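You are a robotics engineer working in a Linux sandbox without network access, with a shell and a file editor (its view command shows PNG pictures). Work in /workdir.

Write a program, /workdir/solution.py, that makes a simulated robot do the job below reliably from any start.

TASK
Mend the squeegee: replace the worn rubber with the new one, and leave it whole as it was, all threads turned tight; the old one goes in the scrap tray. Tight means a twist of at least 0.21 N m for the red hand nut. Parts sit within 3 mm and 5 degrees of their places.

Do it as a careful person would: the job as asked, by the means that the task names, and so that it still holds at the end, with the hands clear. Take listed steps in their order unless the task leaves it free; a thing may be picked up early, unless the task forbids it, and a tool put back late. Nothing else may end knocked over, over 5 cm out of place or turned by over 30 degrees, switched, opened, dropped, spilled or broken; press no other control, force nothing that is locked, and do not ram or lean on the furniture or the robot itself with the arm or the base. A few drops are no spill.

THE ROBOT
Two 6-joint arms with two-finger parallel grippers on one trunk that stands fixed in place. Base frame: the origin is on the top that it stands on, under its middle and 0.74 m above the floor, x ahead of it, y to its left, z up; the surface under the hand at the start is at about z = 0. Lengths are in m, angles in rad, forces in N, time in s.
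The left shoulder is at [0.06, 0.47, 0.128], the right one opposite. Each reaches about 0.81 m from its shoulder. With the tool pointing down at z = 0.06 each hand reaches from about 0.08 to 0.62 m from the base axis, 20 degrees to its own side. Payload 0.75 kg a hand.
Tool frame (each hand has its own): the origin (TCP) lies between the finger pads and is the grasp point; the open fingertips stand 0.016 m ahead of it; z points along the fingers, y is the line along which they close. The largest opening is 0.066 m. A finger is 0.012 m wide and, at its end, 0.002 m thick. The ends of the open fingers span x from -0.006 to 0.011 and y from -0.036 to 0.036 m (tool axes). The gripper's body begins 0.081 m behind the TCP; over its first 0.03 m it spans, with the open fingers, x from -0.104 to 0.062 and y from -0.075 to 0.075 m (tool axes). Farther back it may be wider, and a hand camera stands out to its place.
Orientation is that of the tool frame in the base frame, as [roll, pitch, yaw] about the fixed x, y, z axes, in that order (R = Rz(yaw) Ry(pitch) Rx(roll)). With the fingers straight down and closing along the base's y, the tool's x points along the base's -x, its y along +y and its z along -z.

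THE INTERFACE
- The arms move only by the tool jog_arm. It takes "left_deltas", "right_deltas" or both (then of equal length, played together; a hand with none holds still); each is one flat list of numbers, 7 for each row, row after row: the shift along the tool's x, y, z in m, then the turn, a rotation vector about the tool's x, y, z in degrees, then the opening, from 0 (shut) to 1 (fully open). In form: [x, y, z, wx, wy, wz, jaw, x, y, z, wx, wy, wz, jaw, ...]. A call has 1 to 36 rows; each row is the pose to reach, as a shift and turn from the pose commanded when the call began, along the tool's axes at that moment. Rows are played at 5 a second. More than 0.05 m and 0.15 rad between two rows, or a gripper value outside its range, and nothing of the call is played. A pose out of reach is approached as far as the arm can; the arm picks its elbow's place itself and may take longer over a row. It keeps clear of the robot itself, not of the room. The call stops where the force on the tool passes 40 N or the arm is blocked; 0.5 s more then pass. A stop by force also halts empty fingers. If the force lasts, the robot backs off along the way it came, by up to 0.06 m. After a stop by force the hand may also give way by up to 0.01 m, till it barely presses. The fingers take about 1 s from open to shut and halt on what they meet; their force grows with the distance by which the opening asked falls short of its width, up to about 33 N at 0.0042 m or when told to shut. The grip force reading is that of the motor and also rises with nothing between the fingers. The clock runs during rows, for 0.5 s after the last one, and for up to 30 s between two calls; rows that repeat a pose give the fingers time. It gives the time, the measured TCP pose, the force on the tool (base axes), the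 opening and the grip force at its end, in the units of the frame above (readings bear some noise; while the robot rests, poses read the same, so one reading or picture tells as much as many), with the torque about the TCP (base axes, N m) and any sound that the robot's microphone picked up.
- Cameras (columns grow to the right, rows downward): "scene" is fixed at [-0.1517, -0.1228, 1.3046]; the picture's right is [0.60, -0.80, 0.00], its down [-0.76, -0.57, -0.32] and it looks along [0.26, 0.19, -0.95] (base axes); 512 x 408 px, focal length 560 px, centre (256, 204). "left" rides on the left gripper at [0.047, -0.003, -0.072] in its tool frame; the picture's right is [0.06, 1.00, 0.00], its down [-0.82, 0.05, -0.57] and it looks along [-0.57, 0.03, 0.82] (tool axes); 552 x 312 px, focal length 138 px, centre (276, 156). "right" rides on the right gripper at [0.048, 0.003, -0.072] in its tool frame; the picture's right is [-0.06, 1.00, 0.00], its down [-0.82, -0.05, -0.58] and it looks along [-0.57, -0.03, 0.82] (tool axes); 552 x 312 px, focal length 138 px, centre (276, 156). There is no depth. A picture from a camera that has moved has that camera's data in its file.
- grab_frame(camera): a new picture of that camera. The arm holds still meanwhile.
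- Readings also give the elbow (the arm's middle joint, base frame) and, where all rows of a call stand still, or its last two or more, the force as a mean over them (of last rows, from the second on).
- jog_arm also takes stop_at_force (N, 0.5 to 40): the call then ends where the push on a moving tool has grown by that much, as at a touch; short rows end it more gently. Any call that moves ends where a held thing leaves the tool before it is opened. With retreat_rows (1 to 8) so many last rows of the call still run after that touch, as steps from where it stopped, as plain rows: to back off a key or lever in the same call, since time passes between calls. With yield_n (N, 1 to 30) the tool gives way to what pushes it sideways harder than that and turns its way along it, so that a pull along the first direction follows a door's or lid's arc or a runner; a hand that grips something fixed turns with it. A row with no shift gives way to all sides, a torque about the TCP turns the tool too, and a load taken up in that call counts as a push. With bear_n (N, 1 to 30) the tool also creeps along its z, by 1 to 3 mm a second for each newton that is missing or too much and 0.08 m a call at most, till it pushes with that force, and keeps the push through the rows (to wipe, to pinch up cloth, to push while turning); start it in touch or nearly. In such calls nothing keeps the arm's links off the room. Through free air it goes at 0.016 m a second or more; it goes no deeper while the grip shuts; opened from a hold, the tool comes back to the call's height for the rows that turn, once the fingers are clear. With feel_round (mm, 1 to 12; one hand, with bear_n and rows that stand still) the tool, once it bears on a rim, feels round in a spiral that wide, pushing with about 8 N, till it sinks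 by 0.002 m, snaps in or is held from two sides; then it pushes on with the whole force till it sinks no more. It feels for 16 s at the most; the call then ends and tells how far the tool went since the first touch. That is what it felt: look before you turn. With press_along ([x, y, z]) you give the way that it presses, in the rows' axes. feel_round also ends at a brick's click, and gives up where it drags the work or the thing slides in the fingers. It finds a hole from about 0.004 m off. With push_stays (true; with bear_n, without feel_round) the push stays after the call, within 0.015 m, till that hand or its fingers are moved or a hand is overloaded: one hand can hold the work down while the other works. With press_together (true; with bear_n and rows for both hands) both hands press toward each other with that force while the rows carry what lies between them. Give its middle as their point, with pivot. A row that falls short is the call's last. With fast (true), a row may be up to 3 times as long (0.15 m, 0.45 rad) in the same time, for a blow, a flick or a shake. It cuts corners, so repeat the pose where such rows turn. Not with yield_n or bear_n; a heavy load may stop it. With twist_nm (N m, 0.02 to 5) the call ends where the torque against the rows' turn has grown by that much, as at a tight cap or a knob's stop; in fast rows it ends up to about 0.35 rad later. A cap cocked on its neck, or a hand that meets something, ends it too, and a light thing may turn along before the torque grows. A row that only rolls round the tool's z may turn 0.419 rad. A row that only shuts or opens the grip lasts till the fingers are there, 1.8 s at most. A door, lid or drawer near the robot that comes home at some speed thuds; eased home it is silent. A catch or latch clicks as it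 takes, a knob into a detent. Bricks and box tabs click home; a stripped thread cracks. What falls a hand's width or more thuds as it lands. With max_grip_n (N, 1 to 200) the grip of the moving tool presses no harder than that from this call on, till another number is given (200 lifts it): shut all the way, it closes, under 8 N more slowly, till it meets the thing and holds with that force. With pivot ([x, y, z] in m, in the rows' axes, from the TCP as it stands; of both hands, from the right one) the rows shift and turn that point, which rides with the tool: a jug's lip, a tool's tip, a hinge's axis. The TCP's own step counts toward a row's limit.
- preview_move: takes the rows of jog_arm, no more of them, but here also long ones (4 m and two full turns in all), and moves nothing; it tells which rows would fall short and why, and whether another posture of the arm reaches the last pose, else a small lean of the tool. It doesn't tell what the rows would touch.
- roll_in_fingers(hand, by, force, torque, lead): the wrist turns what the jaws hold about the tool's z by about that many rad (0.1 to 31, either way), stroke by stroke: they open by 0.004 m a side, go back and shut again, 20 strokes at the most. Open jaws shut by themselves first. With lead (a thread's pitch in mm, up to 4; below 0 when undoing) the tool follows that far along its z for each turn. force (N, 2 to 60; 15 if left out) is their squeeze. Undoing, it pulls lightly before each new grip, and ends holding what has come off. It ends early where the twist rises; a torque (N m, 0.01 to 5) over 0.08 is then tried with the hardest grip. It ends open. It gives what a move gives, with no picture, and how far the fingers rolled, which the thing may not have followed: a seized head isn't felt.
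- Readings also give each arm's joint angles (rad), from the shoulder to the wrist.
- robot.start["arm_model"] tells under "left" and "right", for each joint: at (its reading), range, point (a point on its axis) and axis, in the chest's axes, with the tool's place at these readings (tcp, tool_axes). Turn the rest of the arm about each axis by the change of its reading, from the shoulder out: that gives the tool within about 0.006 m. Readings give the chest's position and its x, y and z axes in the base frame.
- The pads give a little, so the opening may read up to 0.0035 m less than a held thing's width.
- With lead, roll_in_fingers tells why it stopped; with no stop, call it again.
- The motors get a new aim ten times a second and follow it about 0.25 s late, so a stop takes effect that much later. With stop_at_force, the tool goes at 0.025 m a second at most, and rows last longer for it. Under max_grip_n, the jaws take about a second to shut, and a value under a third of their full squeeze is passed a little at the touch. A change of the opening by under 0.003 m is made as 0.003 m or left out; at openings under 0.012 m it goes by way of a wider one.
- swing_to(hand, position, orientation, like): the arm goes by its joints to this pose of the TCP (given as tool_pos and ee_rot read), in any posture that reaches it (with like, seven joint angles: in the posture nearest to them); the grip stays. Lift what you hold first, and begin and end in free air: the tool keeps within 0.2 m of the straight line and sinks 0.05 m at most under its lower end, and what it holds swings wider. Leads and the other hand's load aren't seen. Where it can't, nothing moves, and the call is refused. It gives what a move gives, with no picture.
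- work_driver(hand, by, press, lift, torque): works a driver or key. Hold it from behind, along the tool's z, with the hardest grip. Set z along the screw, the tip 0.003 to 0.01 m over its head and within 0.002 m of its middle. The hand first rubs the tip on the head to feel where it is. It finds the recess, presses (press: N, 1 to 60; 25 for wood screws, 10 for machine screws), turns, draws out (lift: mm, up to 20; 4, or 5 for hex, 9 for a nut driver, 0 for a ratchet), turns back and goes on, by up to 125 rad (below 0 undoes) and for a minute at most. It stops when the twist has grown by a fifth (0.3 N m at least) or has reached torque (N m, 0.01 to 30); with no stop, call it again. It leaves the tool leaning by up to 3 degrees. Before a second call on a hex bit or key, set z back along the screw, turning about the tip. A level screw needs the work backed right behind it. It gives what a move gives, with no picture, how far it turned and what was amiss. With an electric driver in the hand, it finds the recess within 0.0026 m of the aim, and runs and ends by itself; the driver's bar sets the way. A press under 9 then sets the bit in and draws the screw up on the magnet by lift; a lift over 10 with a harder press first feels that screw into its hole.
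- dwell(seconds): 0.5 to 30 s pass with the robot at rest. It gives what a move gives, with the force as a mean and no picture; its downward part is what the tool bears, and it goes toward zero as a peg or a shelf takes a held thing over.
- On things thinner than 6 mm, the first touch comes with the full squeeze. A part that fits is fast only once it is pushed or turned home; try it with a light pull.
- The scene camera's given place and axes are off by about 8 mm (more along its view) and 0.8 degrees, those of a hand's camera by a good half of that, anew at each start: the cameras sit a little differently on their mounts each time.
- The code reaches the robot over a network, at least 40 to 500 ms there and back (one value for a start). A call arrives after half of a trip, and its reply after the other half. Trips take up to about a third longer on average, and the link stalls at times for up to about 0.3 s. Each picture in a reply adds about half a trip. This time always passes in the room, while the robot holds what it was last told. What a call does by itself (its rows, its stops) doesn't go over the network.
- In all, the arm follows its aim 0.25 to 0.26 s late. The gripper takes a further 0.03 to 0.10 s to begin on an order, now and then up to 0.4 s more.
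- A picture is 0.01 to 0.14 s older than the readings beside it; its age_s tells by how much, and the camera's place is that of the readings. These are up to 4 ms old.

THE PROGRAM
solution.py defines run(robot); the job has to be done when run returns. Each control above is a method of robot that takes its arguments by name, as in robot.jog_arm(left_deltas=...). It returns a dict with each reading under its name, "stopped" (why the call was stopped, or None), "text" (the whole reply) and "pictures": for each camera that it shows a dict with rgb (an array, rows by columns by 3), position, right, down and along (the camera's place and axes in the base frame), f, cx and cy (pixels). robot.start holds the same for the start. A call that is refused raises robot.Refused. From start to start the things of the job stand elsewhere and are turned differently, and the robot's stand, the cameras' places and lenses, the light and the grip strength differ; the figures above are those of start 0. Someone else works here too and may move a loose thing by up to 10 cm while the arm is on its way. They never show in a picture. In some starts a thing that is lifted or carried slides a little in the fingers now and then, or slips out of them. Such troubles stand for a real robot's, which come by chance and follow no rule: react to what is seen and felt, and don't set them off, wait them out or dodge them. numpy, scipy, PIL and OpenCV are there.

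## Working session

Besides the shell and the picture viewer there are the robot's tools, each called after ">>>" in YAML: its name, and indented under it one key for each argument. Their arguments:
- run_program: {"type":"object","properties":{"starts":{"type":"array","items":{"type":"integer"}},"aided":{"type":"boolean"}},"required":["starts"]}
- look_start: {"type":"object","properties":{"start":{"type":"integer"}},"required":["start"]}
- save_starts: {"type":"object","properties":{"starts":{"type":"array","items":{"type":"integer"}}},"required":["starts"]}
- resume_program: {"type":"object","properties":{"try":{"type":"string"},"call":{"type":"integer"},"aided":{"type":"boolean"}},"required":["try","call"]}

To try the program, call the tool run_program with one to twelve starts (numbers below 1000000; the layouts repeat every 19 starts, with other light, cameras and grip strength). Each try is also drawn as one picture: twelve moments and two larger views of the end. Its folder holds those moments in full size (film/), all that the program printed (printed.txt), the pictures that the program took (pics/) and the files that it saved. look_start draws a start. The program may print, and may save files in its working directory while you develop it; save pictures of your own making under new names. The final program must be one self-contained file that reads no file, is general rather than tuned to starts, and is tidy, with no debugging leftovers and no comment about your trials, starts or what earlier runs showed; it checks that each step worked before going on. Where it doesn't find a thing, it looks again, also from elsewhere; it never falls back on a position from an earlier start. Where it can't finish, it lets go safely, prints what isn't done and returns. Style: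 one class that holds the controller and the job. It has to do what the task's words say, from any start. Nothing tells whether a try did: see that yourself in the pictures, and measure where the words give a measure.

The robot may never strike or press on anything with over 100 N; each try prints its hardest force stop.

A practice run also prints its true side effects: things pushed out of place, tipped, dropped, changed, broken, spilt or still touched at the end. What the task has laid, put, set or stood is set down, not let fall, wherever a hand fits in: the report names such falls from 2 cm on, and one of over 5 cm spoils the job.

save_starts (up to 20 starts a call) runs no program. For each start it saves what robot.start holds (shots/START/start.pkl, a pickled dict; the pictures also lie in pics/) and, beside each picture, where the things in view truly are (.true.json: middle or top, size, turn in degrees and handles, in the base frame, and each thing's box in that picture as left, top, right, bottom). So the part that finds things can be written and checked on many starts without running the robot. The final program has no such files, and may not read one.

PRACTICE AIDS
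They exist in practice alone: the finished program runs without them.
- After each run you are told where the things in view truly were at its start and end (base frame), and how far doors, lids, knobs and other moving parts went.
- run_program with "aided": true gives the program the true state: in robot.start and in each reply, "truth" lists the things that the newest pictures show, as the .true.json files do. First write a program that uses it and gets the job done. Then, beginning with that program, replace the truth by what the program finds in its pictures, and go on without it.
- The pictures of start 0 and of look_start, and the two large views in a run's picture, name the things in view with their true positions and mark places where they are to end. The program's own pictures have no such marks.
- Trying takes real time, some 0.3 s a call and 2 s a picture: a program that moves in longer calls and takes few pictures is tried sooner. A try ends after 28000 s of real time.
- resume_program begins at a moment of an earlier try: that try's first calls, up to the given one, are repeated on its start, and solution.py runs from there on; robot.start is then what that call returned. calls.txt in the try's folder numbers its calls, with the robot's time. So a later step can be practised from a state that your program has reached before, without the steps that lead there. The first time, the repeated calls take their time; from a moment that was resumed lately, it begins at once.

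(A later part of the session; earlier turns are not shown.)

```bash
cd /workdir && cat src/d_see.py
```

```text
    # Seeing

    def picture(self):
        return self.robot.grab_frame(camera=self.arm.name)['pictures'][self.arm.name]

    def calibrate(self):
        """Finds where the camera sits on the hand from the open fingers, which stay dark in all its pictures."""
        greys = [self.robot.start['pictures'][self.arm.name]['rgb'].mean(2)]
        self.jaws(OPEN)
        for x, y, yaw in ((.3, .3, 0), (.25, .2, -1), (.3, .4, .5), (.3, .25, -.5)):
            self.travel(downward(x, y * self.arm.side, .25, yaw * self.arm.side))
            picture = self.picture()
            greys.append(picture['rgb'].mean(2))
            if len(greys) > 2 and self.fit_mount(picture, np.max(greys, 0).astype(np.float32)):
                return
        raise RuntimeError(f'the {self.arm.name} camera does not show its fingers')

    def fit_mount(self, picture, grey):
        axes = Rotation.from_matrix(np.transpose([picture[key] for key in ('right', 'down', 'along')])).as_matrix()
        given = inv(self.read_pose()) @ pose(picture['position'], axes)
        marks = [(a + t * (b - a), b - a, -side if k else side) for side in (1, -1)
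                 for k, (a, b) in enumerate((FINGER_EDGES + (0, self.reading('width') / 2, 0)) * (1, side, 1))
                 for t in (np.linspace(.3, .7, 3) if k == 1 else np.linspace(.12, .92, 14))]
        points, ways, outward = map(np.array, zip(*marks))

        def pixels(motion=np.zeros(6), shift=0):
            return project(dict(T=nudged(given, motion), f=picture['f'], c=(picture['cx'], picture['cy'])), points + shift)

        tangent = pixels(shift=ways * 1e-3) - pixels()
        normal = tangent[:, ::-1] * (1, -1) * (outward / size(tangent))[:, None]
        shifts = np.mgrid[-14:15:2, -10:11:2, -14:15:2].reshape(3, -1).T * MM
        tried, soft = pixels(shift=-shifts[:, None]), cv2.GaussianBlur(grey, (0, 0), 1.5)
        contrast = (sample(soft, tried + 3 * normal) - sample(soft, tried - 3 * normal)).sum(1)
        motion = np.r_[shifts[contrast.argmax()], 0, 0, 0]
        for reach in (7, 4, 3):
            offsets = np.arange(-reach, reach + .01, .25)
            line = sample(grey, pixels(motion)[:, None] + offsets[:, None] * normal[:, None])
            rise = line[:, 8:] - line[:, :-8]
            weight = np.clip(rise - rise.max(1)[:, None] / 2, 0, None) + 1e-9
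            edge, clear = pixels(motion) + normal * (weight @ offsets[4:-4] / weight.sum(1))[:, None], rise.max(1) > 30
            motion = least_squares(lambda m: np.r_[((pixels(m) - edge) * normal).sum(1) * clear / .3, m / .006],
                                   motion, loss='soft_l1', x_scale=1e-3).x
        self.arm.mount = nudged(given, motion)
        self.arm.blind = cv2.dilate((grey < .55 * np.percentile(grey, 80)).astype(np.float32), np.ones((5, 5)))
        return np.mean(clear & (abs(((pixels(motion) - edge) * normal).sum(1)) < .5)) > .8

    def snap(self):
        """A new view. The farther the hand has come, the less of its last wobble is left."""
        picture, arm = self.picture(), self.arm
        keep = np.exp(-.1 - size(gap(self.read_pose(), arm.eye) * (1, 1, 1, .05, .05, .05)) / .08)
        arm.eye, wobble = self.read_pose(), arm.first + np.arange(9, 15)
        self.error[wobble] *= keep
        self.doubt[wobble] *= keep
        self.doubt[:, wobble] *= keep
        self.doubt[wobble, wobble] += (1 - keep ** 2) * WOBBLE ** 2
        return dict(T=self.tool() @ arm.mount, f=picture['f'], c=np.array([picture['cx'], picture['cy']]),
                    rgb=picture['rgb'].astype(np.float32), blind=arm.blind)

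    def place(self, name):
        return self.tool() @ self.at[name] if name == self.held else self.at[name]

    def solids(self, name):
        """A thing's model; rubber gives in the grip."""
        if name == self.gripped and 'rubber' in name:
            return rubber(MARKS[name][0], self.reading('width') / MM + .5)
        return SHAPES[name]

    def match(self, view, loose, guesses=()):
        """Fits the known and the guessed things to a view, and tells for each what share of its edges is there."""
        tool, H = self.tool(), self.error_map(self.arm, self.joints())
        places = {name: self.place(name) for name in self.at} | dict(guesses)
        loose = {'cradle': leeway(0), self.held: SLIDE / 8} | loose
        bodies = [dict(T=T, solids=self.solids(name), held=name == self.held, leeway=loose.get(name, leeway(.8, .4)),
                       axes=(tool if name == self.held else T)[:3, :3]) for name, T in places.items()]
        hand = dict(T=tool, solids=fingers(self.reading('width')), held=True, leeway=leeway(0), axes=np.eye(3))
        found = fit(dict(view, T=tool @ self.arm.mount), bodies + [hand], H @ self.doubt @ H.T, tool[:3, 3])
        result = SimpleNamespace(found=found, H=H, places=places, loose=loose,
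                                 share=dict.fromkeys(places, 0), sure=dict.fromkeys(places, 0))
        for k, name in enumerate(places if found else ()):
            good, lengthwise = (found[key][found['who'] == k] for key in ('good', 'lengthwise'))
            places[name] = found['bodies'][k]['T']
            result.share[name] = good.sum() / (len(good) + 4)
            result.sure[name] = min(good[part].sum() / (part.sum() + 2) for part in (lengthwise, ~lengthwise))
        return result

    def adopt(self, result):
        """Learns the hand's error and the things' places from a match."""
        if max(result.share.values()) < .4:
            return
        before = result.H @ self.doubt @ result.H.T
        gain = self.doubt @ result.H.T @ np.linalg.inv(before)
        self.error = self.error + gain @ result.found['error']
        self.doubt = self.doubt + gain @ (result.found['covariance'] - before) @ gain.T
        for name, T in result.places.items():
            if result.share[name] > (.4 if name in result.loose else .7):
                self.at[name] = inv(self.tool()) @ T if name == self.held else T

    def look(self, loose=()):
        result = self.match(self.snap(), dict(loose))
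        self.adopt(result)
        return result

    def lookout(self, point, height, yaw=None):
        """Brings the camera over a point, or as near to it as is easy; if asked, with its wide way along a thing."""
        out = point[:2] - self.arm.foot
        point = self.arm.foot + out * np.clip(size(out) + .02, .2, .5) / size(out)
        point[0] = np.clip(point[0], .14, FAR + height / 3)
        goal = self.facing(point, height)
        if yaw is not None:
            goal = downward(*point, height, heading(goal) + (yaw - heading(goal) + np.pi / 2) % np.pi - np.pi / 2)
        self.travel(goal)

    def find_squeegee(self):
        """Finds the squeegee with the working hand, and learns from it how that hand errs."""
        seats = {'cradle': np.eye(4), 'handle': np.eye(4)} | {name: T for name, T in SEATS.items() if name != 'new rubber'}
        for x, y in ((.25, .05), (.3, .2), (.18, -.1), (.35, 0), (.2, .3)):
            self.lookout(np.array([x, y * self.arm.side]), .24)
            view, state, tries = self.snap(), (self.error, self.doubt, self.anchor), []
            for seen in [T for guess in search(view, 'handle', 0) for T in (guess, turned('handle', guess))]:
                cradle = self.at.get('cradle', seen)
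                if 'cradle' not in self.at:
                    self.anchor, self.doubt = seen[:3, 3], self.doubt + np.diag(np.r_[np.zeros(30), .03, .03, .1] ** 2)
                H = self.error_map(self.arm, self.joints())
                H[:3] += np.cross(H[3:].T, seen[:3, 3] - self.tool()[:3, 3]).T
                self.observe(H[[0, 1, 5]], gap(cradle, seen)[[0, 1, 5]], np.diag([.004, .004, 3 * DEG]) ** 2)
                result = self.match(view, {}, {name: cradle @ T for name, T in seats.items()})
                if abs(gap(cradle, seen)[5]) < 20 * DEG:
                    merit = np.mean([result.share[name] for name in ('cradle', 'worn rubber', *NUTS)])
                    tries.append((merit, result, (self.error, self.doubt, self.anchor)))
                self.error, self.doubt, self.anchor = state
            merit, result, state = max(tries, key=lambda t: t[0], default=(0, None, None))
            if merit > .45:
                self.error, self.doubt, self.anchor = state
                self.at = result.places | self.at
                self.adopt(result)
                break
        else:
            raise RuntimeError('the squeegee is nowhere to be seen')
        near = apply(self.at['cradle'], np.array([.02, .03 * self.arm.side, 0]))
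        self.lookout(near, .17)
        self.look()
        over = lifted(self.tool(), -.04)
        for roll in (-1, 1):
            self.travel(over @ flat(0, 0, 0, roll))
            result = self.look()
        if result.share['cradle'] < .5:
            raise RuntimeError('the squeegee does not look as expected')

    def identify(self, name, T, height):
        """Looks down on a pose with the nearer hand. Gives the best match for the thing, there or where its colour shows."""
        self.use(self.nearest_arm(T[:3, 3]))
        if self.arm.jaw < 1:
            self.rise()
            self.jaws(OPEN)
        self.lookout(T[:3, 3], height, None if name in NUTS and height < .2 else heading(T))
        view = self.snap()
        best = self.match(view, {name: leeway(2, 1)}, {name: self.lost.get(name, T)})
        if best.sure[name] < .7:
            twins = [pose for other, pose in self.at.items() if SHAPES[other] is SHAPES[name]]
            for guess in search(view, name, 0):
                if all(size(gap(guess, twin)[:2]) > .02 for twin in twins):
                    for way in [guess] + [turned(name, guess)] * (name == 'new rubber'):
                        result = self.match(view, {name: leeway(4, 0 if name in NUTS else 3)}, {name: way})
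                        best = max(best, result, key=lambda match: match.sure[name] + match.share[name])
        return best

    def confirm(self, name, T):
        """Tells whether a thing shows clearly from close by, at or near this pose."""
        for height in (.16, .19):
            self.lost[name] = T
            result = self.identify(name, T, height)
            if result.share[name] < .35:
                return False
            if result.sure[name] > .55 and size(gap(result.places[name], T)[:2]) < .05:
                self.adopt(result)
                del self.lost[name]
                return True
            T = result.places[name]
        return False

    def find(self, name):
        """Looks for a thing where it was last seen, then sweeps the table from there on."""
        last = self.at.pop(name, self.lost.get(name))
        if last is not None and self.confirm(name, last):
            return
        stops = [flat(.27, y * side, 0, np.pi / 2) for y in (.07, .25, .43) for side in (1, -1)]
        stops.sort(key=lambda stop: size(gap(stop, self.tool() if last is None else last)[:2]))
        for stop in [last] * (last is not None) + stops:
            hint = self.identify(name, stop, .26)
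            if hint.share[name] > .35 and self.confirm(name, hint.places[name]):
                return
        raise RuntimeError(f'the {name} is nowhere to be seen')
```

```bash
cd /workdir && cat src/e_job.py
```

```text
    # Planning

    def room(self, points, name):
        """How far these points keep, seen from above, from the robot's posts and from all things but the named one."""
        gaps = [size(points[:, :2] - centre).min() - radius for centre, radius in POSTS]
        for other, T in [*self.at.items(), *self.booked.items()]:
            if other not in (name, self.held):
                local = apply(inv(T), points)[:, :2]
                gaps.append(size(local - np.clip(local, *BOUNDS[other][:, :2])).min())
        return min(gaps)

    def free_spot(self, name, arms):
        """The handiest place on the bare table that these arms reach."""
        here, (low, high) = self.place(name), BOUNDS[name]
        footprint = np.array(list(product(np.linspace(low[0], high[0], 3), np.linspace(low[1], high[1], 11), [0])))
        spots = []
        for x, y in product(np.arange(.06, FAR, .02), np.arange(-.44, .45, .02)):
            if all(.2 < size((x, y) - arm.foot) < .54 for arm in arms):
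                for yaw in [0] if name in NUTS else np.radians([0, 30, -30, 60, -60, 90]):
                    points = apply(flat(x, y, 0, yaw), footprint)
                    room = self.room(points, name)
                    if room > .008 and points[:, 0].max() < FAR:
                        cramped = 5 * max(0, .055 - room) + 20 * max(0, .028 - room) + 3 * max(0, .16 - np.hypot(x, y))
                        spots.append((size((x, y) - here[:2, 3]) + .1 * abs(yaw) + cramped, x, y, 0, yaw))
        if not spots:
            raise RuntimeError(f'the table has no room for the {name}')
        return flat(*min(spots)[1:])

    def strain(self, arm, T):
        """How awkward a tool pose is for an arm."""
        try:
            angles = self.posture(arm, T)
            self.posture(arm, lifted(T, CRUISE - T[2, 3]))
        except RuntimeError:
            return np.inf
        body = apply(T, HAND_BODY)
        room = min(min(size(body[:, :2] - centre).min() - radius for centre, radius in POSTS),
                   (FAR + .03 + .6 * body[:, 2] - body[:, 0]).min())
        return (.1 * abs(angles[5]) + 20 * max(0, abs(angles[5]) - 2.8) + 4 * max(0, 1 - angles[2])
                + 40 * max(0, .04 - room) + 2 * size(T[:2, 2]))

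    @staticmethod
    def likes(name, T):
        """The poses that come to the same for a thing, by its symmetry."""
        if name in NUTS:
            return [turned(name, T, angle) for angle in np.arange(6) * 60 * DEG]
        return [T] if name == 'new rubber' else [T, turned(name, T)]

    def plan(self, name, goal):
        """The arm and the grasp (the tool's pose in the thing's frame) that serve best at both ends, if any does."""
        middle, tips = (np.zeros(3), .0057) if name in NUTS else (TIP, .002)
        best = (np.inf, None, None)
        for lean in np.radians([0, 12, -12, 22, -22]):
            if best[0] < .8 + 4 * abs(lean):
                break
            for arm, yaw in product(self.arms, np.radians(np.arange(0, 360, 45) if name in NUTS else [90, -90])):
                grasp = (downward(MARKS[name][1][0], 0, tips + .008 * abs(lean), yaw, lean) @ pose((-middle[0], 0, -TIP[2])))
                source = self.at[name] @ grasp
                reach = np.ptp(BOUNDS[name][:, 0]) / 2 + .005
                cost = self.strain(arm, source) + 50 * max(0, .015 - self.room(apply(source, TIP + [(0, reach, 0), (0, -reach, 0)]), name))
                if cost < best[0]:
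                    cost += min(self.strain(arm, T @ grasp) for T in self.likes(name, goal))
                    best = min(best, (cost, arm, grasp), key=lambda option: option[0])
        return best[1:]

    # Handling

    def height(self, name):
        """How far a part is above its place on the handle."""
        return (inv(self.at['handle'] @ SEATS[name]) @ self.place(name))[2, 3]

    def on_studs(self, name):
        if name not in self.at:
            return False
        seats = [SEATS[nut] for nut in NUTS] if name in NUTS else [SEATS[name]]
        return any(size(miss[:2]) < .004 and -.003 < miss[2] < .012 and size(miss[3:]) < 5 * DEG + np.pi / 5 * (name in NUTS)
                   for seat in seats for T in self.likes(name, self.at['handle'] @ seat) for miss in [gap(self.place(name), T)])

    def opening(self, name):
        return min(OPEN, np.ptp(BOUNDS[name][:, 0]) + .014)

    def close_on(self, name):
        self.jaws(0, max_grip_n=200)
        if not self.grips(name):
            self.jaws(self.opening(name))
            raise RuntimeError(f'the fingers missed the {name}')
        self.gripped = name

    def take(self, name):
        """Lifts what the fingers have closed on; off the studs in short steps, watching that the handle stays down."""
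        threaded, start = self.on_studs(name), self.tool()
        way = STUD_TOP + .004 - self.at[name][2, 3]
        self.at[name], self.held = inv(start) @ self.at[name], name
        for k, height in enumerate(np.arange(.005, way + .005, .005) if threaded else ()):
            self.step(lifted(start, height))
            if k % 3 == 0 and self.match(self.snap(), {'handle': leeway(1, .5, 3, 2)}).places['handle'][2, 3] > .0025:
                self.sink(start)
                self.release()
                raise RuntimeError(f'the {name} sticks on the studs')
        self.rise()

    def release(self):
        name, T = self.held, self.place(self.held)
        self.at[name], self.held = T, None
        self.jaws(min(self.opening(name), .06))

    def pick(self, name, goal):
        """Takes a thing up so that it can be put at the goal. Tells False where no arm can do both."""
        for _ in range(4):
            if not self.on_studs(name):
                self.find(name)
            arm, grasp = self.plan(name, goal)
            if arm is None:
                return False
            self.use(arm)
            self.travel(self.at[name] @ grasp)
            self.jaws(OPEN)
            if self.still_there(name):
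                self.jaws(self.opening(name))
                self.settle(lifted(self.at[name] @ grasp, .022), .0015)
                if self.still_there(name):
                    break
        else:
            raise RuntimeError(f'the {name} is not where it seemed')
        if self.sink(self.at[name] @ grasp, stride=.005) > .003:
            raise RuntimeError(f'the fingers met something beside the {name}')
        self.look()
        self.settle(self.at[name] @ grasp, .0012)
        self.close_on(name)
        self.look({name: leeway(1.5, 1)})
        self.take(name)
        return True

    def still_there(self, name):
        result = self.look({name: leeway(2, 1)})
        return result.share[name] > .4 if self.on_studs(name) else result.sure[name] > .45

    def check_grasp(self):
        """Sees how the held thing sits in the fingers now."""
        view, results = self.snap(), []
        for scale in (1, 1, 2, 3):
            results.append(self.match(view, {self.held: SLIDE * scale}))
            best = max(results, key=lambda result: result.sure[self.held])
            if best.sure[self.held] > .9 - .1 * len(results):
                self.adopt(best)
                return best
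        raise RuntimeError(f'the {self.held} cannot be made out in the fingers')

    def put(self, base, seat, rim=0.0):
        """Sets the held thing down at a seat on the base, past studs or walls whose rim is this far above that seat."""
        name = self.held
        seat = min(self.likes(name, seat), key=lambda T: self.strain(self.arm, self.at[base] @ T @ inv(self.at[name])))

        def goal():
            return self.at[base] @ seat @ inv(self.at[name])

        for k in range(7):
            self.travel(goal()) if k == 0 else self.step(lifted(goal(), rim + .012))
            if self.check_grasp().share[base] < .5 and base == 'tray':
                raise RuntimeError('the tray is not where it was')
            aside = flat(np.cos(2.4 * k) * MM, np.sin(2.4 * k) * MM, 0) if k > 1 else np.eye(4)
            self.settle(lifted(goal(), rim + .007), .0015)
            self.check_grasp()
            self.settle(lifted(aside @ goal(), rim + .004), .0008 if base == 'handle' else .002)
            if rim > .008:
                if self.sink(lifted(aside @ goal(), rim - .004)) > .002 or self.sink(lifted(goal(), .003), stride=.004) > .002:
                    continue
            if self.sink(aside @ goal(), depth=.003) < .002:
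                break
            if base == 'cradle':
                raise RuntimeError(f'something lies under the {name}')
        else:
            raise RuntimeError(f'the {name} does not go into its place')
        self.release()
        T = self.at[name]
        self.at[name] = flat(T[0, 3], T[1, 3], (self.at[base] @ seat)[2, 3], heading(T))

    def lay(self, spot):
        self.put('cradle', inv(self.at['cradle']) @ spot)
        self.rise()

    def bring(self, name, base, seat, rim):
        """Takes a thing to its seat; by way of the table if it has to change hands."""
        if not self.pick(name, self.at[base] @ seat):
            spot = self.free_spot(name, self.arms)
            if self.pick(name, spot):
                self.lay(spot)
            if not self.pick(name, self.at[base] @ seat):
                raise RuntimeError(f'the {name} is out of reach')
        self.put(base, seat, rim)

    # The nuts

    def clasp(self, nut, wrist):
        """Winds the wrist to this angle with the fingers open, and grips a nut on its stud squarely."""
        if size(gap(self.tool(), self.at[nut])[:2]) > .01 or self.tool()[2, 3] > CRUISE - .01:
            self.use(self.nearest_arm(self.at[nut][:3, 3]))
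            self.travel(self.facing(self.at[nut][:3, 3], CRUISE))
        self.jaws(self.opening(nut))
        self.roll(wrist)
        self.see_nut(nut)
        goal = downward(*self.at[nut][:3, 3] + (0, 0, .018), heading(self.tool()))
        if self.tool()[2, 3] > goal[2, 3] + .008:
            self.settle(lifted(goal, .015), .0015)
            self.sink(goal, stride=.005)
            self.see_nut(nut)
            goal[:3, 3] = self.at[nut][:3, 3] + (0, 0, .018)
        self.settle(goal)
        self.close_on(nut)

    def see_nut(self, nut):
        if self.look({nut: leeway(1, z=1.5)}).share[nut] < .4 or not self.on_studs(nut):
            self.lost[nut] = self.at.pop(nut)
            raise RuntimeError(f'the {nut} is not on its stud')
        return self.height(nut)

    def unscrew(self, nut):
        """Turns a nut till it is through its thread and lifts it off."""
        to_go = THREAD - self.height(nut) + PITCH / 3
        for _ in range(14):
            self.clasp(nut, -WRIST)
            to_go += PITCH * self.roll(WRIST, PITCH) / (2 * np.pi)
            if self.see_nut(nut) > THREAD - .0015 and to_go < 0:
                return self.take(nut)
        raise RuntimeError(f'the {nut} does not come off')

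    def screw(self, nut):
        """Runs a nut down its stud and tightens it."""
        drags = [.15]
        for _ in range(16):
            self.clasp(nut, WRIST)
            height = self.height(nut)
            if height > THREAD - .002:
                self.sink(self.tool(), depth=.003, stride=.0015)
            pace = .4 if height > 2 * PITCH else .1
            for wrist in (-WRIST,) if pace > .1 else (0, -WRIST):
                self.roll(wrist, PITCH, pace, twist_nm=.15)
                if self.now['stopped'] or self.reading('moment')[2] > np.median(drags) + .2:
                    twist = self.tighten(np.median(drags))
                    if twist > 1.2 * TIGHT:
                        self.jaws(self.opening(nut))
                        if self.see_nut(nut) < .0015:
                            return
                        self.unscrew(nut)
                        raise RuntimeError(f'the {nut} jammed above the bar')
                else:
                    drags.append(self.reading('moment')[2])
        raise RuntimeError(f'the {nut} does not get tight')

    def tighten(self, drag):
        """Turns on in small steps while the twist grows. Gives the twist reached, beyond the wrist's own drag."""
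        twists = [0]
        while twists[-1] < 1.7 * TIGHT and len(twists) < 16 and self.joints()[5] > -WRIST - .05:
            self.roll(self.joints()[5] - .05)
            twists.append(self.reading('moment')[2] - drag)
        return max(twists)

    # The job

    def survey(self):
        """Tunes each hand on the squeegee, and then puts the frame where both of them have it."""
        self.at = {}
        for arm in self.arms:
            self.use(arm)
            self.calibrate()
            self.find_squeegee()
        back = nudged(np.eye(4), -np.r_[self.error[30:32], 0, 0, 0, self.error[32]], self.anchor)
        self.at = {name: back @ T for name, T in self.at.items()}
        self.error[30:] = 0

    def make_room(self):
        for name in ('new rubber', 'tray'):
            self.find(name)
        self.booked['clamp bar'] = self.free_spot('clamp bar', [self.nearest_arm(self.at['handle'][:3, 3])])

    def take_off(self, name):
        """Takes a nut or the bar off the studs and sets it aside."""
        if name in self.lost:
            self.find(name)
            if self.at[name][2, 3] < .002 and self.room(self.at[name][None, :3, 3], name) > .03:
                return
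        spot = self.free_spot(name, [self.nearest_arm(self.at[name][:3, 3])])
        if name in NUTS and self.on_studs(name):
            self.unscrew(name)
        elif not self.pick(name, spot):
            raise RuntimeError(f'the {name} is out of reach')
        self.lay(spot)
        self.booked.pop(name, None)

    def scrap(self, name):
        self.find('tray')
        seat = flat(-MARKS[name][1][0], 0, TRAY_FLOOR)
        self.bring(name, 'tray', seat, BOUNDS['tray'][1, 2] - TRAY_FLOOR)
        self.rise()

    def put_on(self, name):
        """Puts a part on the studs; a nut is then screwed tight."""
        if not self.on_studs(name):
            seat = lifted(SEATS[name], THREAD - .0003) if name in NUTS else SEATS[name]
            self.bring(name, 'handle', seat, STUD_TOP - seat[2, 3])
        if name in NUTS:
            self.screw(name)
        self.rise()
        result = self.look({name: leeway(1.5, 1, 1.5, 1)})
        if result.share[name] < .4 or not self.on_studs(name) or self.height(name) > .002:
            self.lost[name] = self.at.pop(name)
            raise RuntimeError(f'the {name} does not sit in its place')

    def let_go(self):
        """Gets the hand free and clear, setting down what it holds."""
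        if self.held:
            name = self.held
            spot = self.free_spot(name, [self.arm])
            goal = min((T @ inv(self.at[name]) for T in self.likes(name, spot)), key=lambda T: self.strain(self.arm, T))
            self.travel(goal)
            self.sink(goal, depth=.01, stride=.003)
            self.release()
            self.lost[name] = self.at.pop(name)
        elif self.arm.jaw == 0:
            self.jaws(min(OPEN, self.reading('width') + .012))
        self.rise()

    def persist(self, step, *names):
        """Does a step, and begins it anew when it goes wrong. Tells whether it got done."""
        for _ in range(6):
            try:
                self.let_go()
                step(*names)
                return True
            except (RuntimeError, self.robot.Refused) as trouble:
                print(f'{step.__name__.replace("_", " ")} {" ".join(names)}: {trouble}')
        return False

    def withdraw(self):
        self.park()

    def mend(self):
        steps = [(self.survey,), (self.make_room,), *[(self.take_off, name) for name in (*NUTS, 'clamp bar')], (self.scrap, 'worn rubber'),
                 *[(self.put_on, name) for name in ('new rubber', 'clamp bar', *NUTS)]]
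        while steps and self.persist(*steps[0]):
            steps.pop(0)
        self.persist(self.withdraw)
        undone = [' '.join([step.__name__.replace('_', ' '), *names]) for step, *names in steps]
        print('Not done: ' + ', '.join(undone) + '.' if undone else 'The squeegee is mended.')


def run(robot):
    Mender(robot).mend()
```

```bash
cd /workdir && cat dev.py replay.py montage.py; ls; ls runs | tail -40
```

```text
import pickle, time, traceback, sys, os
import mend
from mend import *
np.set_printoptions(suppress=True,linewidth=200,precision=1)
TRUE={'new rubber':'new rubber','worn rubber':'worn rubber','clamp bar':'clamp bar','left nut':'red hand nut','right nut':'red hand nut','tray':'scrap tray','handle':'squeegee handle'}
def draw(view,e,sc=2):
    im=cv2.resize(view['rgb'].clip(0,255).astype(np.uint8)[:,:,::-1],None,fx=sc,fy=sc,interpolation=cv2.INTER_CUBIC)
    if e is not None:
        for u,g in zip(e['pixel'],e['good']): cv2.circle(im,tuple(((u*sc-.5)*8).astype(int)),10,(0,255,0) if g else (255,0,255),-1,cv2.LINE_AA,3)
    return im
def show(g): return '%s %s'%((g[:3]*1000).round(1),np.degrees(g[3:]).round(1))
class Proxy:
    def __init__(s,r): s.r=r; s.start=r.start; s.Refused=r.Refused; s.n=0; s.truth=None; s.trace=open('trace.txt','w',buffering=1)
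    def jog_arm(s,**k):
        s.n+=1; o=s.r.jog_arm(**k)
        a='left' if 'left_deltas' in k else 'right'; d=np.array(k[a+'_deltas']); f=[]; fr=sys._getframe(2)
        while fr and len(f)<5:
            if fr.f_code.co_filename.endswith('mend.py') and fr.f_code.co_name not in('play','send'): f.append(fr.f_code.co_name)
            fr=fr.f_back
        lead=getattr(s,'m',None) and s.m.arm.lead*1000
        print('#%d t=%.1f %s %s rows %d %s %s jaw %.2f -> %s %s F%s M%s w%.1f q%s lead%s %s'%(s.n,o['t'],a[0],'<'.join(f[:3]),len(d)//7,(d[-7:-4]*1000).round(1),d[-4:-1].round(1),d[-1],np.array(o[a+'_tool_pos'])*1000,np.degrees(o[a+'_ee_rot']).round(1),o[a+'_ft_force'],o[a+'_moment'],o[a+'_width']*1000,o[a+'_joint angles'],lead,'REACH' if 'out of reach' in o['text'] else ''),file=s.trace)
        if o['stopped']: print('  #%d STOP'%s.n,o['stopped'][:110])
        for l in o['text'].split('\n'):
            if 'sound' in l or 'heard' in l or 'microph' in l: print('  #%d'%s.n,l)
        return o
    def grab_frame(s,**k):
        s.n+=1; o=s.r.grab_frame(**k); s.truth=o.get('truth'); return o
class Dev(Mender):
    def __init__(s,robot):
        super().__init__(Proxy(robot)); s.k=0; s.log=[]; s.robot.m=s
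    def state(s): return {k:v for k,v in s.__dict__.items() if k not in('robot','log')}
    def snap(s):
        v=super().snap(); s.k+=1; s.j=0; s.view=v
        st=s.state(); st['now']={k:x for k,x in st['now'].items() if k not in('pictures','truth')}; st['view']=dict(v,rgb=v['rgb'].astype(np.uint8),blind=None); st['truth']=s.robot.truth; st['n']=s.robot.n
        st['arms']=[SimpleNamespace(**dict(a.__dict__,blind=None if a.blind is None else np.packbits(a.blind>.5))) for a in s.arms]; st['arm']=s.arms.index(s.arm); st['chest']=s.robot.start['chest position']
        pickle.dump(st,open('s%03d.pkl'%s.k,'wb'))
        return v
    def match(s,view,loose,guesses=()):
        r=super().match(view,loose,guesses); s.j+=1
        who=sys._getframe(1).f_code.co_name; who=sys._getframe(2).f_code.co_name if who=='look' else who
        print('  #%d v%03d.%d %s %s %s'%(s.robot.n,s.k,s.j,s.arm.name[0],who,show(r.found['error']) if r.found else None),' '.join('%s %.2f/%.2f'%(n[:4]+n[-1],r.share[n],r.sure[n]) for n in r.share if r.share[n] or n in loose))
        return r
    def fit_mount(s,*a):
        r=super().fit_mount(*a); print('mount',r,(s.arm.mount[:3,3]*1000)); return r
    def sink(s,goal,*a,**k):
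        r=super().sink(goal,*a,**k); print('  #%d sink left %.1f'%(s.robot.n,r*1000),show(gap(s.tool(),goal)),s.reading('ft_force')); return r
    def tighten(s,drag):
        n=s.robot.n; r=super().tighten(drag); print('  #%d TIGHTEN drag %.2f twist %.2f last %.2f steps %d'%(s.robot.n,drag,r,s.reading('moment')[2]-drag,s.robot.n-n)); return r
    def see_nut(s,nut):
        r=super().see_nut(nut); print('    height %.1f'%(r*1000),s.reading('moment')[2]); return r
    def plan(s,name,goal):
        a,g=super().plan(name,goal); print('  plan',name,a and (a.name,np.degrees(heading(g)).round(),np.degrees(np.arcsin(g[2,0])).round())); return a,g
    def find(s,name,*a):
        super().find(name,*a); s.tell(name)
    def check_grasp(s):
        G=s.at[s.held]; r=super().check_grasp(); d=gap(s.at[s.held],G)
        if size(d[:3])>.002 or size(d[3:])>.04: print('  #%d SLID'%s.robot.n,s.held,show(d))
        return r
    def tell(s,name):
        if name not in s.at: return
        T=s.place(name); c=apply(T,BOUNDS[name].mean(0)); tr=[t for t in s.robot.truth or [] if t['name']==TRUE[name] and 'centre' in t]
        t=min(tr,key=lambda t:size(c-t['centre'])) if tr else None
        print('  AT',name,c*1000,np.degrees(heading(T)).round(),t and ('true',t['centre'],t['yaw'],t['tilt']))
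    def persist(s,step,*names):
        def wrapped(*n):
            print('#%d t=%.0f STEP'%(s.robot.n,s.now['t']),step.__name__,*n)
            try: step(*n)
            except Exception as e:
                print('  #%d t=%.0f FAIL'%(s.robot.n,s.now['t']),[f.name for f in traceback.extract_tb(e.__traceback__)][1:]); raise
            for x in n: s.tell(x)
        wrapped.__name__='TROUBLE '+step.__name__
        return super().persist(wrapped,*names)
def run(robot):
    out=sys.stdout; f=open('dev.txt','w',buffering=1); sys.stdout=f
    try: Dev(robot).mend()
    finally:
        sys.stdout=out; f.close()
        for l in open('dev.txt'):
            if l.startswith(('TROUBLE','Not done','The sq')) or 'TIGHTEN' in l or 'SLID' in l: print(l.strip()[:150])

def resumed(robot,run,k):
    """Dev object as it was at snapshot k of that run; resume at its call n."""
    import replay
    m=replay.load(run,k); d=Dev.__new__(Dev); d.__dict__.update({a:b for a,b in m.__dict__.items() if a not in('snap','truth','n','chest')}); d.robot=Proxy(robot); d.robot.n=m.n; d.robot.m=d; d.log=[]
    return d
import sys,glob; sys.path.insert(0,'/workdir')
from dev import *
def load(run,k):
    d=glob.glob('/workdir/runs/%s*'%run)[0] if '/' not in run else run
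    st=pickle.load(open('%s/s%03d.pkl'%(d,k),'rb')); m=Mender.__new__(Mender); m.__dict__.update(st)
    for a in m.arms:
        if a.blind is not None: a.blind=np.unpackbits(a.blind).reshape(312,552).astype(np.float32)
    m.arm=m.arms[m.arm]; m.robot=SimpleNamespace(start={'chest position':st['chest']})
    m.view=dict(m.view,rgb=m.view['rgb'].astype(np.float32),blind=m.arm.blind); m.snap=lambda:m.view
    return m
def sheet(ims,out,cols=2,labels=None):
    ims=list(ims)
    for i,l in zip(ims,labels or []): cv2.putText(i,l,(4,i.shape[0]-6),0,.55,(255,0,255),1,cv2.LINE_AA)
    while len(ims)%cols: ims.append(ims[0]*0)
    cv2.imwrite(out,np.vstack([np.hstack(ims[i:i+cols]) for i in range(0,len(ims),cols)]))
if __name__=='__main__':
    ims=[];labels=[]; sc=float(sys.argv[1]); cols=int(sys.argv[2])
    for a in sys.argv[3:]:
        run,k,*name=a.split(':'); m=load(run,int(k)); g={}
        if name and name[0]=='raw': ims.append(draw(m.view,None,sc)); labels.append(a); continue
        if name:
            n=[x for x in SHAPES if x.startswith(name[0])][0]; c=search(m.view,n,0); print(n,[(T[:2,3]*1000,np.degrees(heading(T)).round()) for T in c]); g={n:c[0]} if c else {}
        r=m.match(m.view,({m.held:SLIDE} if m.held else {})|{n:leeway(4,3) for n in g},g); print(a,m.n,{n:(round(float(r.share[n]),2),round(float(r.sure[n]),2)) for n in r.share if r.share[n]})
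        ims.append(draw(m.view,r.found,sc)); labels.append(a)
    sheet(ims,'/workdir/tmp/v.png',cols,labels)
import cv2, numpy as np, sys
def mont(files, out, cols=2, sc=1.0):
    ims=[cv2.imread(f) if isinstance(f,str) else f for f in files]
    ims=[cv2.resize(i,None,fx=sc,fy=sc,interpolation=cv2.INTER_CUBIC if sc>=1 else cv2.INTER_AREA) for i in ims]
    h=max(i.shape[0] for i in ims); w=max(i.shape[1] for i in ims)
    rows=(len(ims)+cols-1)//cols
    M=np.zeros((rows*h,cols*w,3),np.uint8)
    for k,i in enumerate(ims):
        r,c=divmod(k,cols); M[r*h:r*h+i.shape[0],c*w:c*w+i.shape[1]]=i
        if isinstance(files[k],str): cv2.putText(M,files[k].split('/')[-1][:-4],(c*w+3,r*h+i.shape[0]-5),0,0.45,(255,0,255),1)
    cv2.imwrite(out,M)
if __name__=='__main__':
    mont(sys.argv[4:],sys.argv[1],int(sys.argv[2]),float(sys.argv[3]))
__pycache__
build.sh
core.py
ctl.py
dev.py
lab.py
mend.py
montage.py
pics
replay.py
runs
shots
solution.py
src
start0
sub.py
tmp
vis.py
zoom.py
008_start4
009_start0
010_start0
011_start0
012_start0
013_start0
014_start0
015_start0
016_start0
017_start0
018_start0
019_start0
019_start1
020_start1
020_start2
020_start3
020_start4
021_start1
021_start2
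021_start3
021_start4
021_start5
021_start6
022_start1
023_start10
023_start11
023_start12
023_start13
023_start14
023_start15
023_start16
023_start17
023_start18
023_start7
023_start8
023_start9
024_start7
025_start14
026_start14
027_start8
```

View /workdir/start0/pics/000_scene.png

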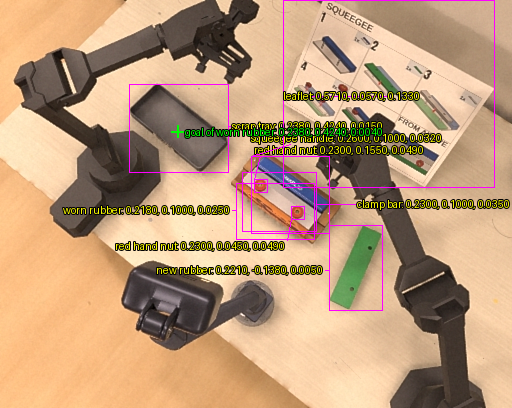

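```bash
cd /workdir && ls runs/023_start10 | grep -v pkl; cat runs/023_start10/printed.txt | head -40; for s in 7 8 9 11 12 13 14 15 16 17 18; do echo == $s; cat runs/023_start$s/printed.txt | cut -c1-150 | grep -v TIGHTEN | head -12; done
```

```text
calls.txt
dev.txt
film
film.png
pics
printed.txt
solution.py
#258 SLID clamp bar [ 2.  -0.1  2.2] [ 0.1 -0.3 -0.1]
#261 SLID clamp bar [0.4 0.1 3.8] [ 0.1 -0.6  0.1]
TROUBLE scrap worn rubber: the worn rubber slipped out of the fingers
TROUBLE scrap worn rubber: the worn rubber is nowhere to be seen
TROUBLE scrap worn rubber: the worn rubber is not where it seemed
TROUBLE scrap worn rubber: the worn rubber is not where it seemed
TROUBLE scrap worn rubber: the worn rubber is not where it seemed
TROUBLE scrap worn rubber: the worn rubber is not where it seemed
Not done: scrap worn rubber, put on new rubber, put on clamp bar, put on left nut, put on right nut.
== 7
TROUBLE scrap worn rubber: stopped in row 1 (left hand): the force on the tool passed its limit at 40 N (the readings are from after the stop); the co
TROUBLE scrap worn rubber: the worn rubber is nowhere to be seen
TROUBLE scrap worn rubber: the worn rubber is nowhere to be seen
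TROUBLE scrap worn rubber: the worn rubber is nowhere to be seen
TROUBLE scrap worn rubber: the worn rubber is nowhere to be seen
TROUBLE scrap worn rubber: the worn rubber is nowhere to be seen
Not done: scrap worn rubber, put on new rubber, put on clamp bar, put on left nut, put on right nut.
== 8
TROUBLE put on new rubber: the new rubber slipped out of the fingers
#367 SLID new rubber [-0.2  0.   5. ] [ 0.2  0.1 -0. ]
The squeegee is mended.
== 9
The squeegee is mended.
== 11
The squeegee is mended.
== 12
#319 SLID worn rubber [-0.7 -0.1  2.7] [-0.2  0.3 -0.1]
The squeegee is mended.
== 13
TROUBLE take off left nut: stopped in row 3 (left hand): the held thing left the tool; the commanded pose is now the measured one
TROUBLE take off left nut: the left nut is not on its stud
#163 SLID left nut [-0.9  0.1  1.9] [ 0.  -0.4 -0. ]
TROUBLE take off left nut: something lies under the left nut
The squeegee is mended.
== 14
TROUBLE put on clamp bar: the clamp bar slipped out of the fingers
TROUBLE put on left nut: the left nut is not on its stud
The squeegee is mended.
== 15
The squeegee is mended.
== 16
TROUBLE put on new rubber: the new rubber cannot be made out in the fingers
TROUBLE put on new rubber: the new rubber cannot be made out in the fingers
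TROUBLE put on new rubber: the new rubber cannot be made out in the fingers
TROUBLE put on new rubber: the new rubber cannot be made out in the fingers
TROUBLE put on new rubber: the new rubber cannot be made out in the fingers
The squeegee is mended.
== 17
#214 SLID right nut [-0.4 -0.  -0.3] [-0.  -2.6 -0. ]
The squeegee is mended.
== 18
#345 SLID new rubber [-1.8  0.1  0.1] [ -0.3 -19.9  -0.1]
The squeegee is mended.
```

```bash
cd /workdir && python3 replay.py 1.5 2 023_start10:66:raw 023_start10:70:raw 023_start7:67:raw 023_start13:32:raw 026:3:raw 023_start16:72:raw; cat runs/023_start10/dev.txt | sed -n 1,200p | cut -c1-190 | grep -n "STEP\|FAIL\|TROUBLE\|AT \|plan" 
```

```text
1:#0 t=0 STEP survey
14:#31 t=53 STEP make_room
19:  AT new rubber [ 151.7 -156.2    4.5] -11.0 ('true', [0.151, -0.163, 0.005], -101.0, 0)
23:  AT tray [225.2 311.5  15. ] 164.0 ('true', [0.217, 0.304, 0.015], -105.0, 0)
24:#42 t=79 STEP take_off left nut
60:  AT left nut [319.9 199.8   8. ] 180.0 ('true', [0.313, 0.195, 0.014], -116.0, 1)
61:#137 t=230 STEP take_off right nut
97:  AT right nut [ 281.8 -198.3    8. ] 180.0 ('true', [0.278, -0.203, 0.013], -111.0, 1)
98:#226 t=376 STEP take_off clamp bar
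99:  plan clamp bar ('left', np.float64(-90.0), np.float64(-0.0))
112:  AT clamp bar [120.1  99.1   6. ] 30.0 ('true', [0.115, 0.091, 0.009], -59.0, 1)
113:#267 t=429 STEP scrap worn rubber
115:  AT tray [225.7 310.8  15. ] 164.0 ('true', [0.217, 0.304, 0.015], -105.0, 0)
116:  plan worn rubber ('left', np.float64(-90.0), np.float64(-0.0))
126:  #303 t=475 FAIL ['scrap', 'bring', 'put', 'travel', 'step', 'play', 'send']
127:TROUBLE scrap worn rubber: the worn rubber slipped out of the fingers
128:#304 t=476 STEP scrap worn rubber
130:  AT tray [225.4 311.3  15. ] 164.0 ('true', [0.217, 0.305, 0.015], -105.0, 0)
165:  #347 t=575 FAIL ['scrap', 'bring', 'pick', 'find', 'find']
166:TROUBLE scrap worn rubber: the worn rubber is nowhere to be seen
167:#347 t=575 STEP scrap worn rubber
169:  AT tray [225.5 311.3  15. ] 164.0 ('true', [0.217, 0.305, 0.015], -105.0, 0)
192:  AT worn rubber [247.4 217.9   4.5] 164.0 ('true', [0.234, 0.225, 0.035], -106.0, 0)
193:  plan worn rubber ('left', np.float64(90.0), np.float64(-0.0))
197:  AT worn rubber [246.9 217.8   4.5] 164.0 ('true', [0.234, 0.225, 0.035], -106.0, 0)
198:  plan worn rubber ('left', np.float64(90.0), np.float64(-0.0))
```

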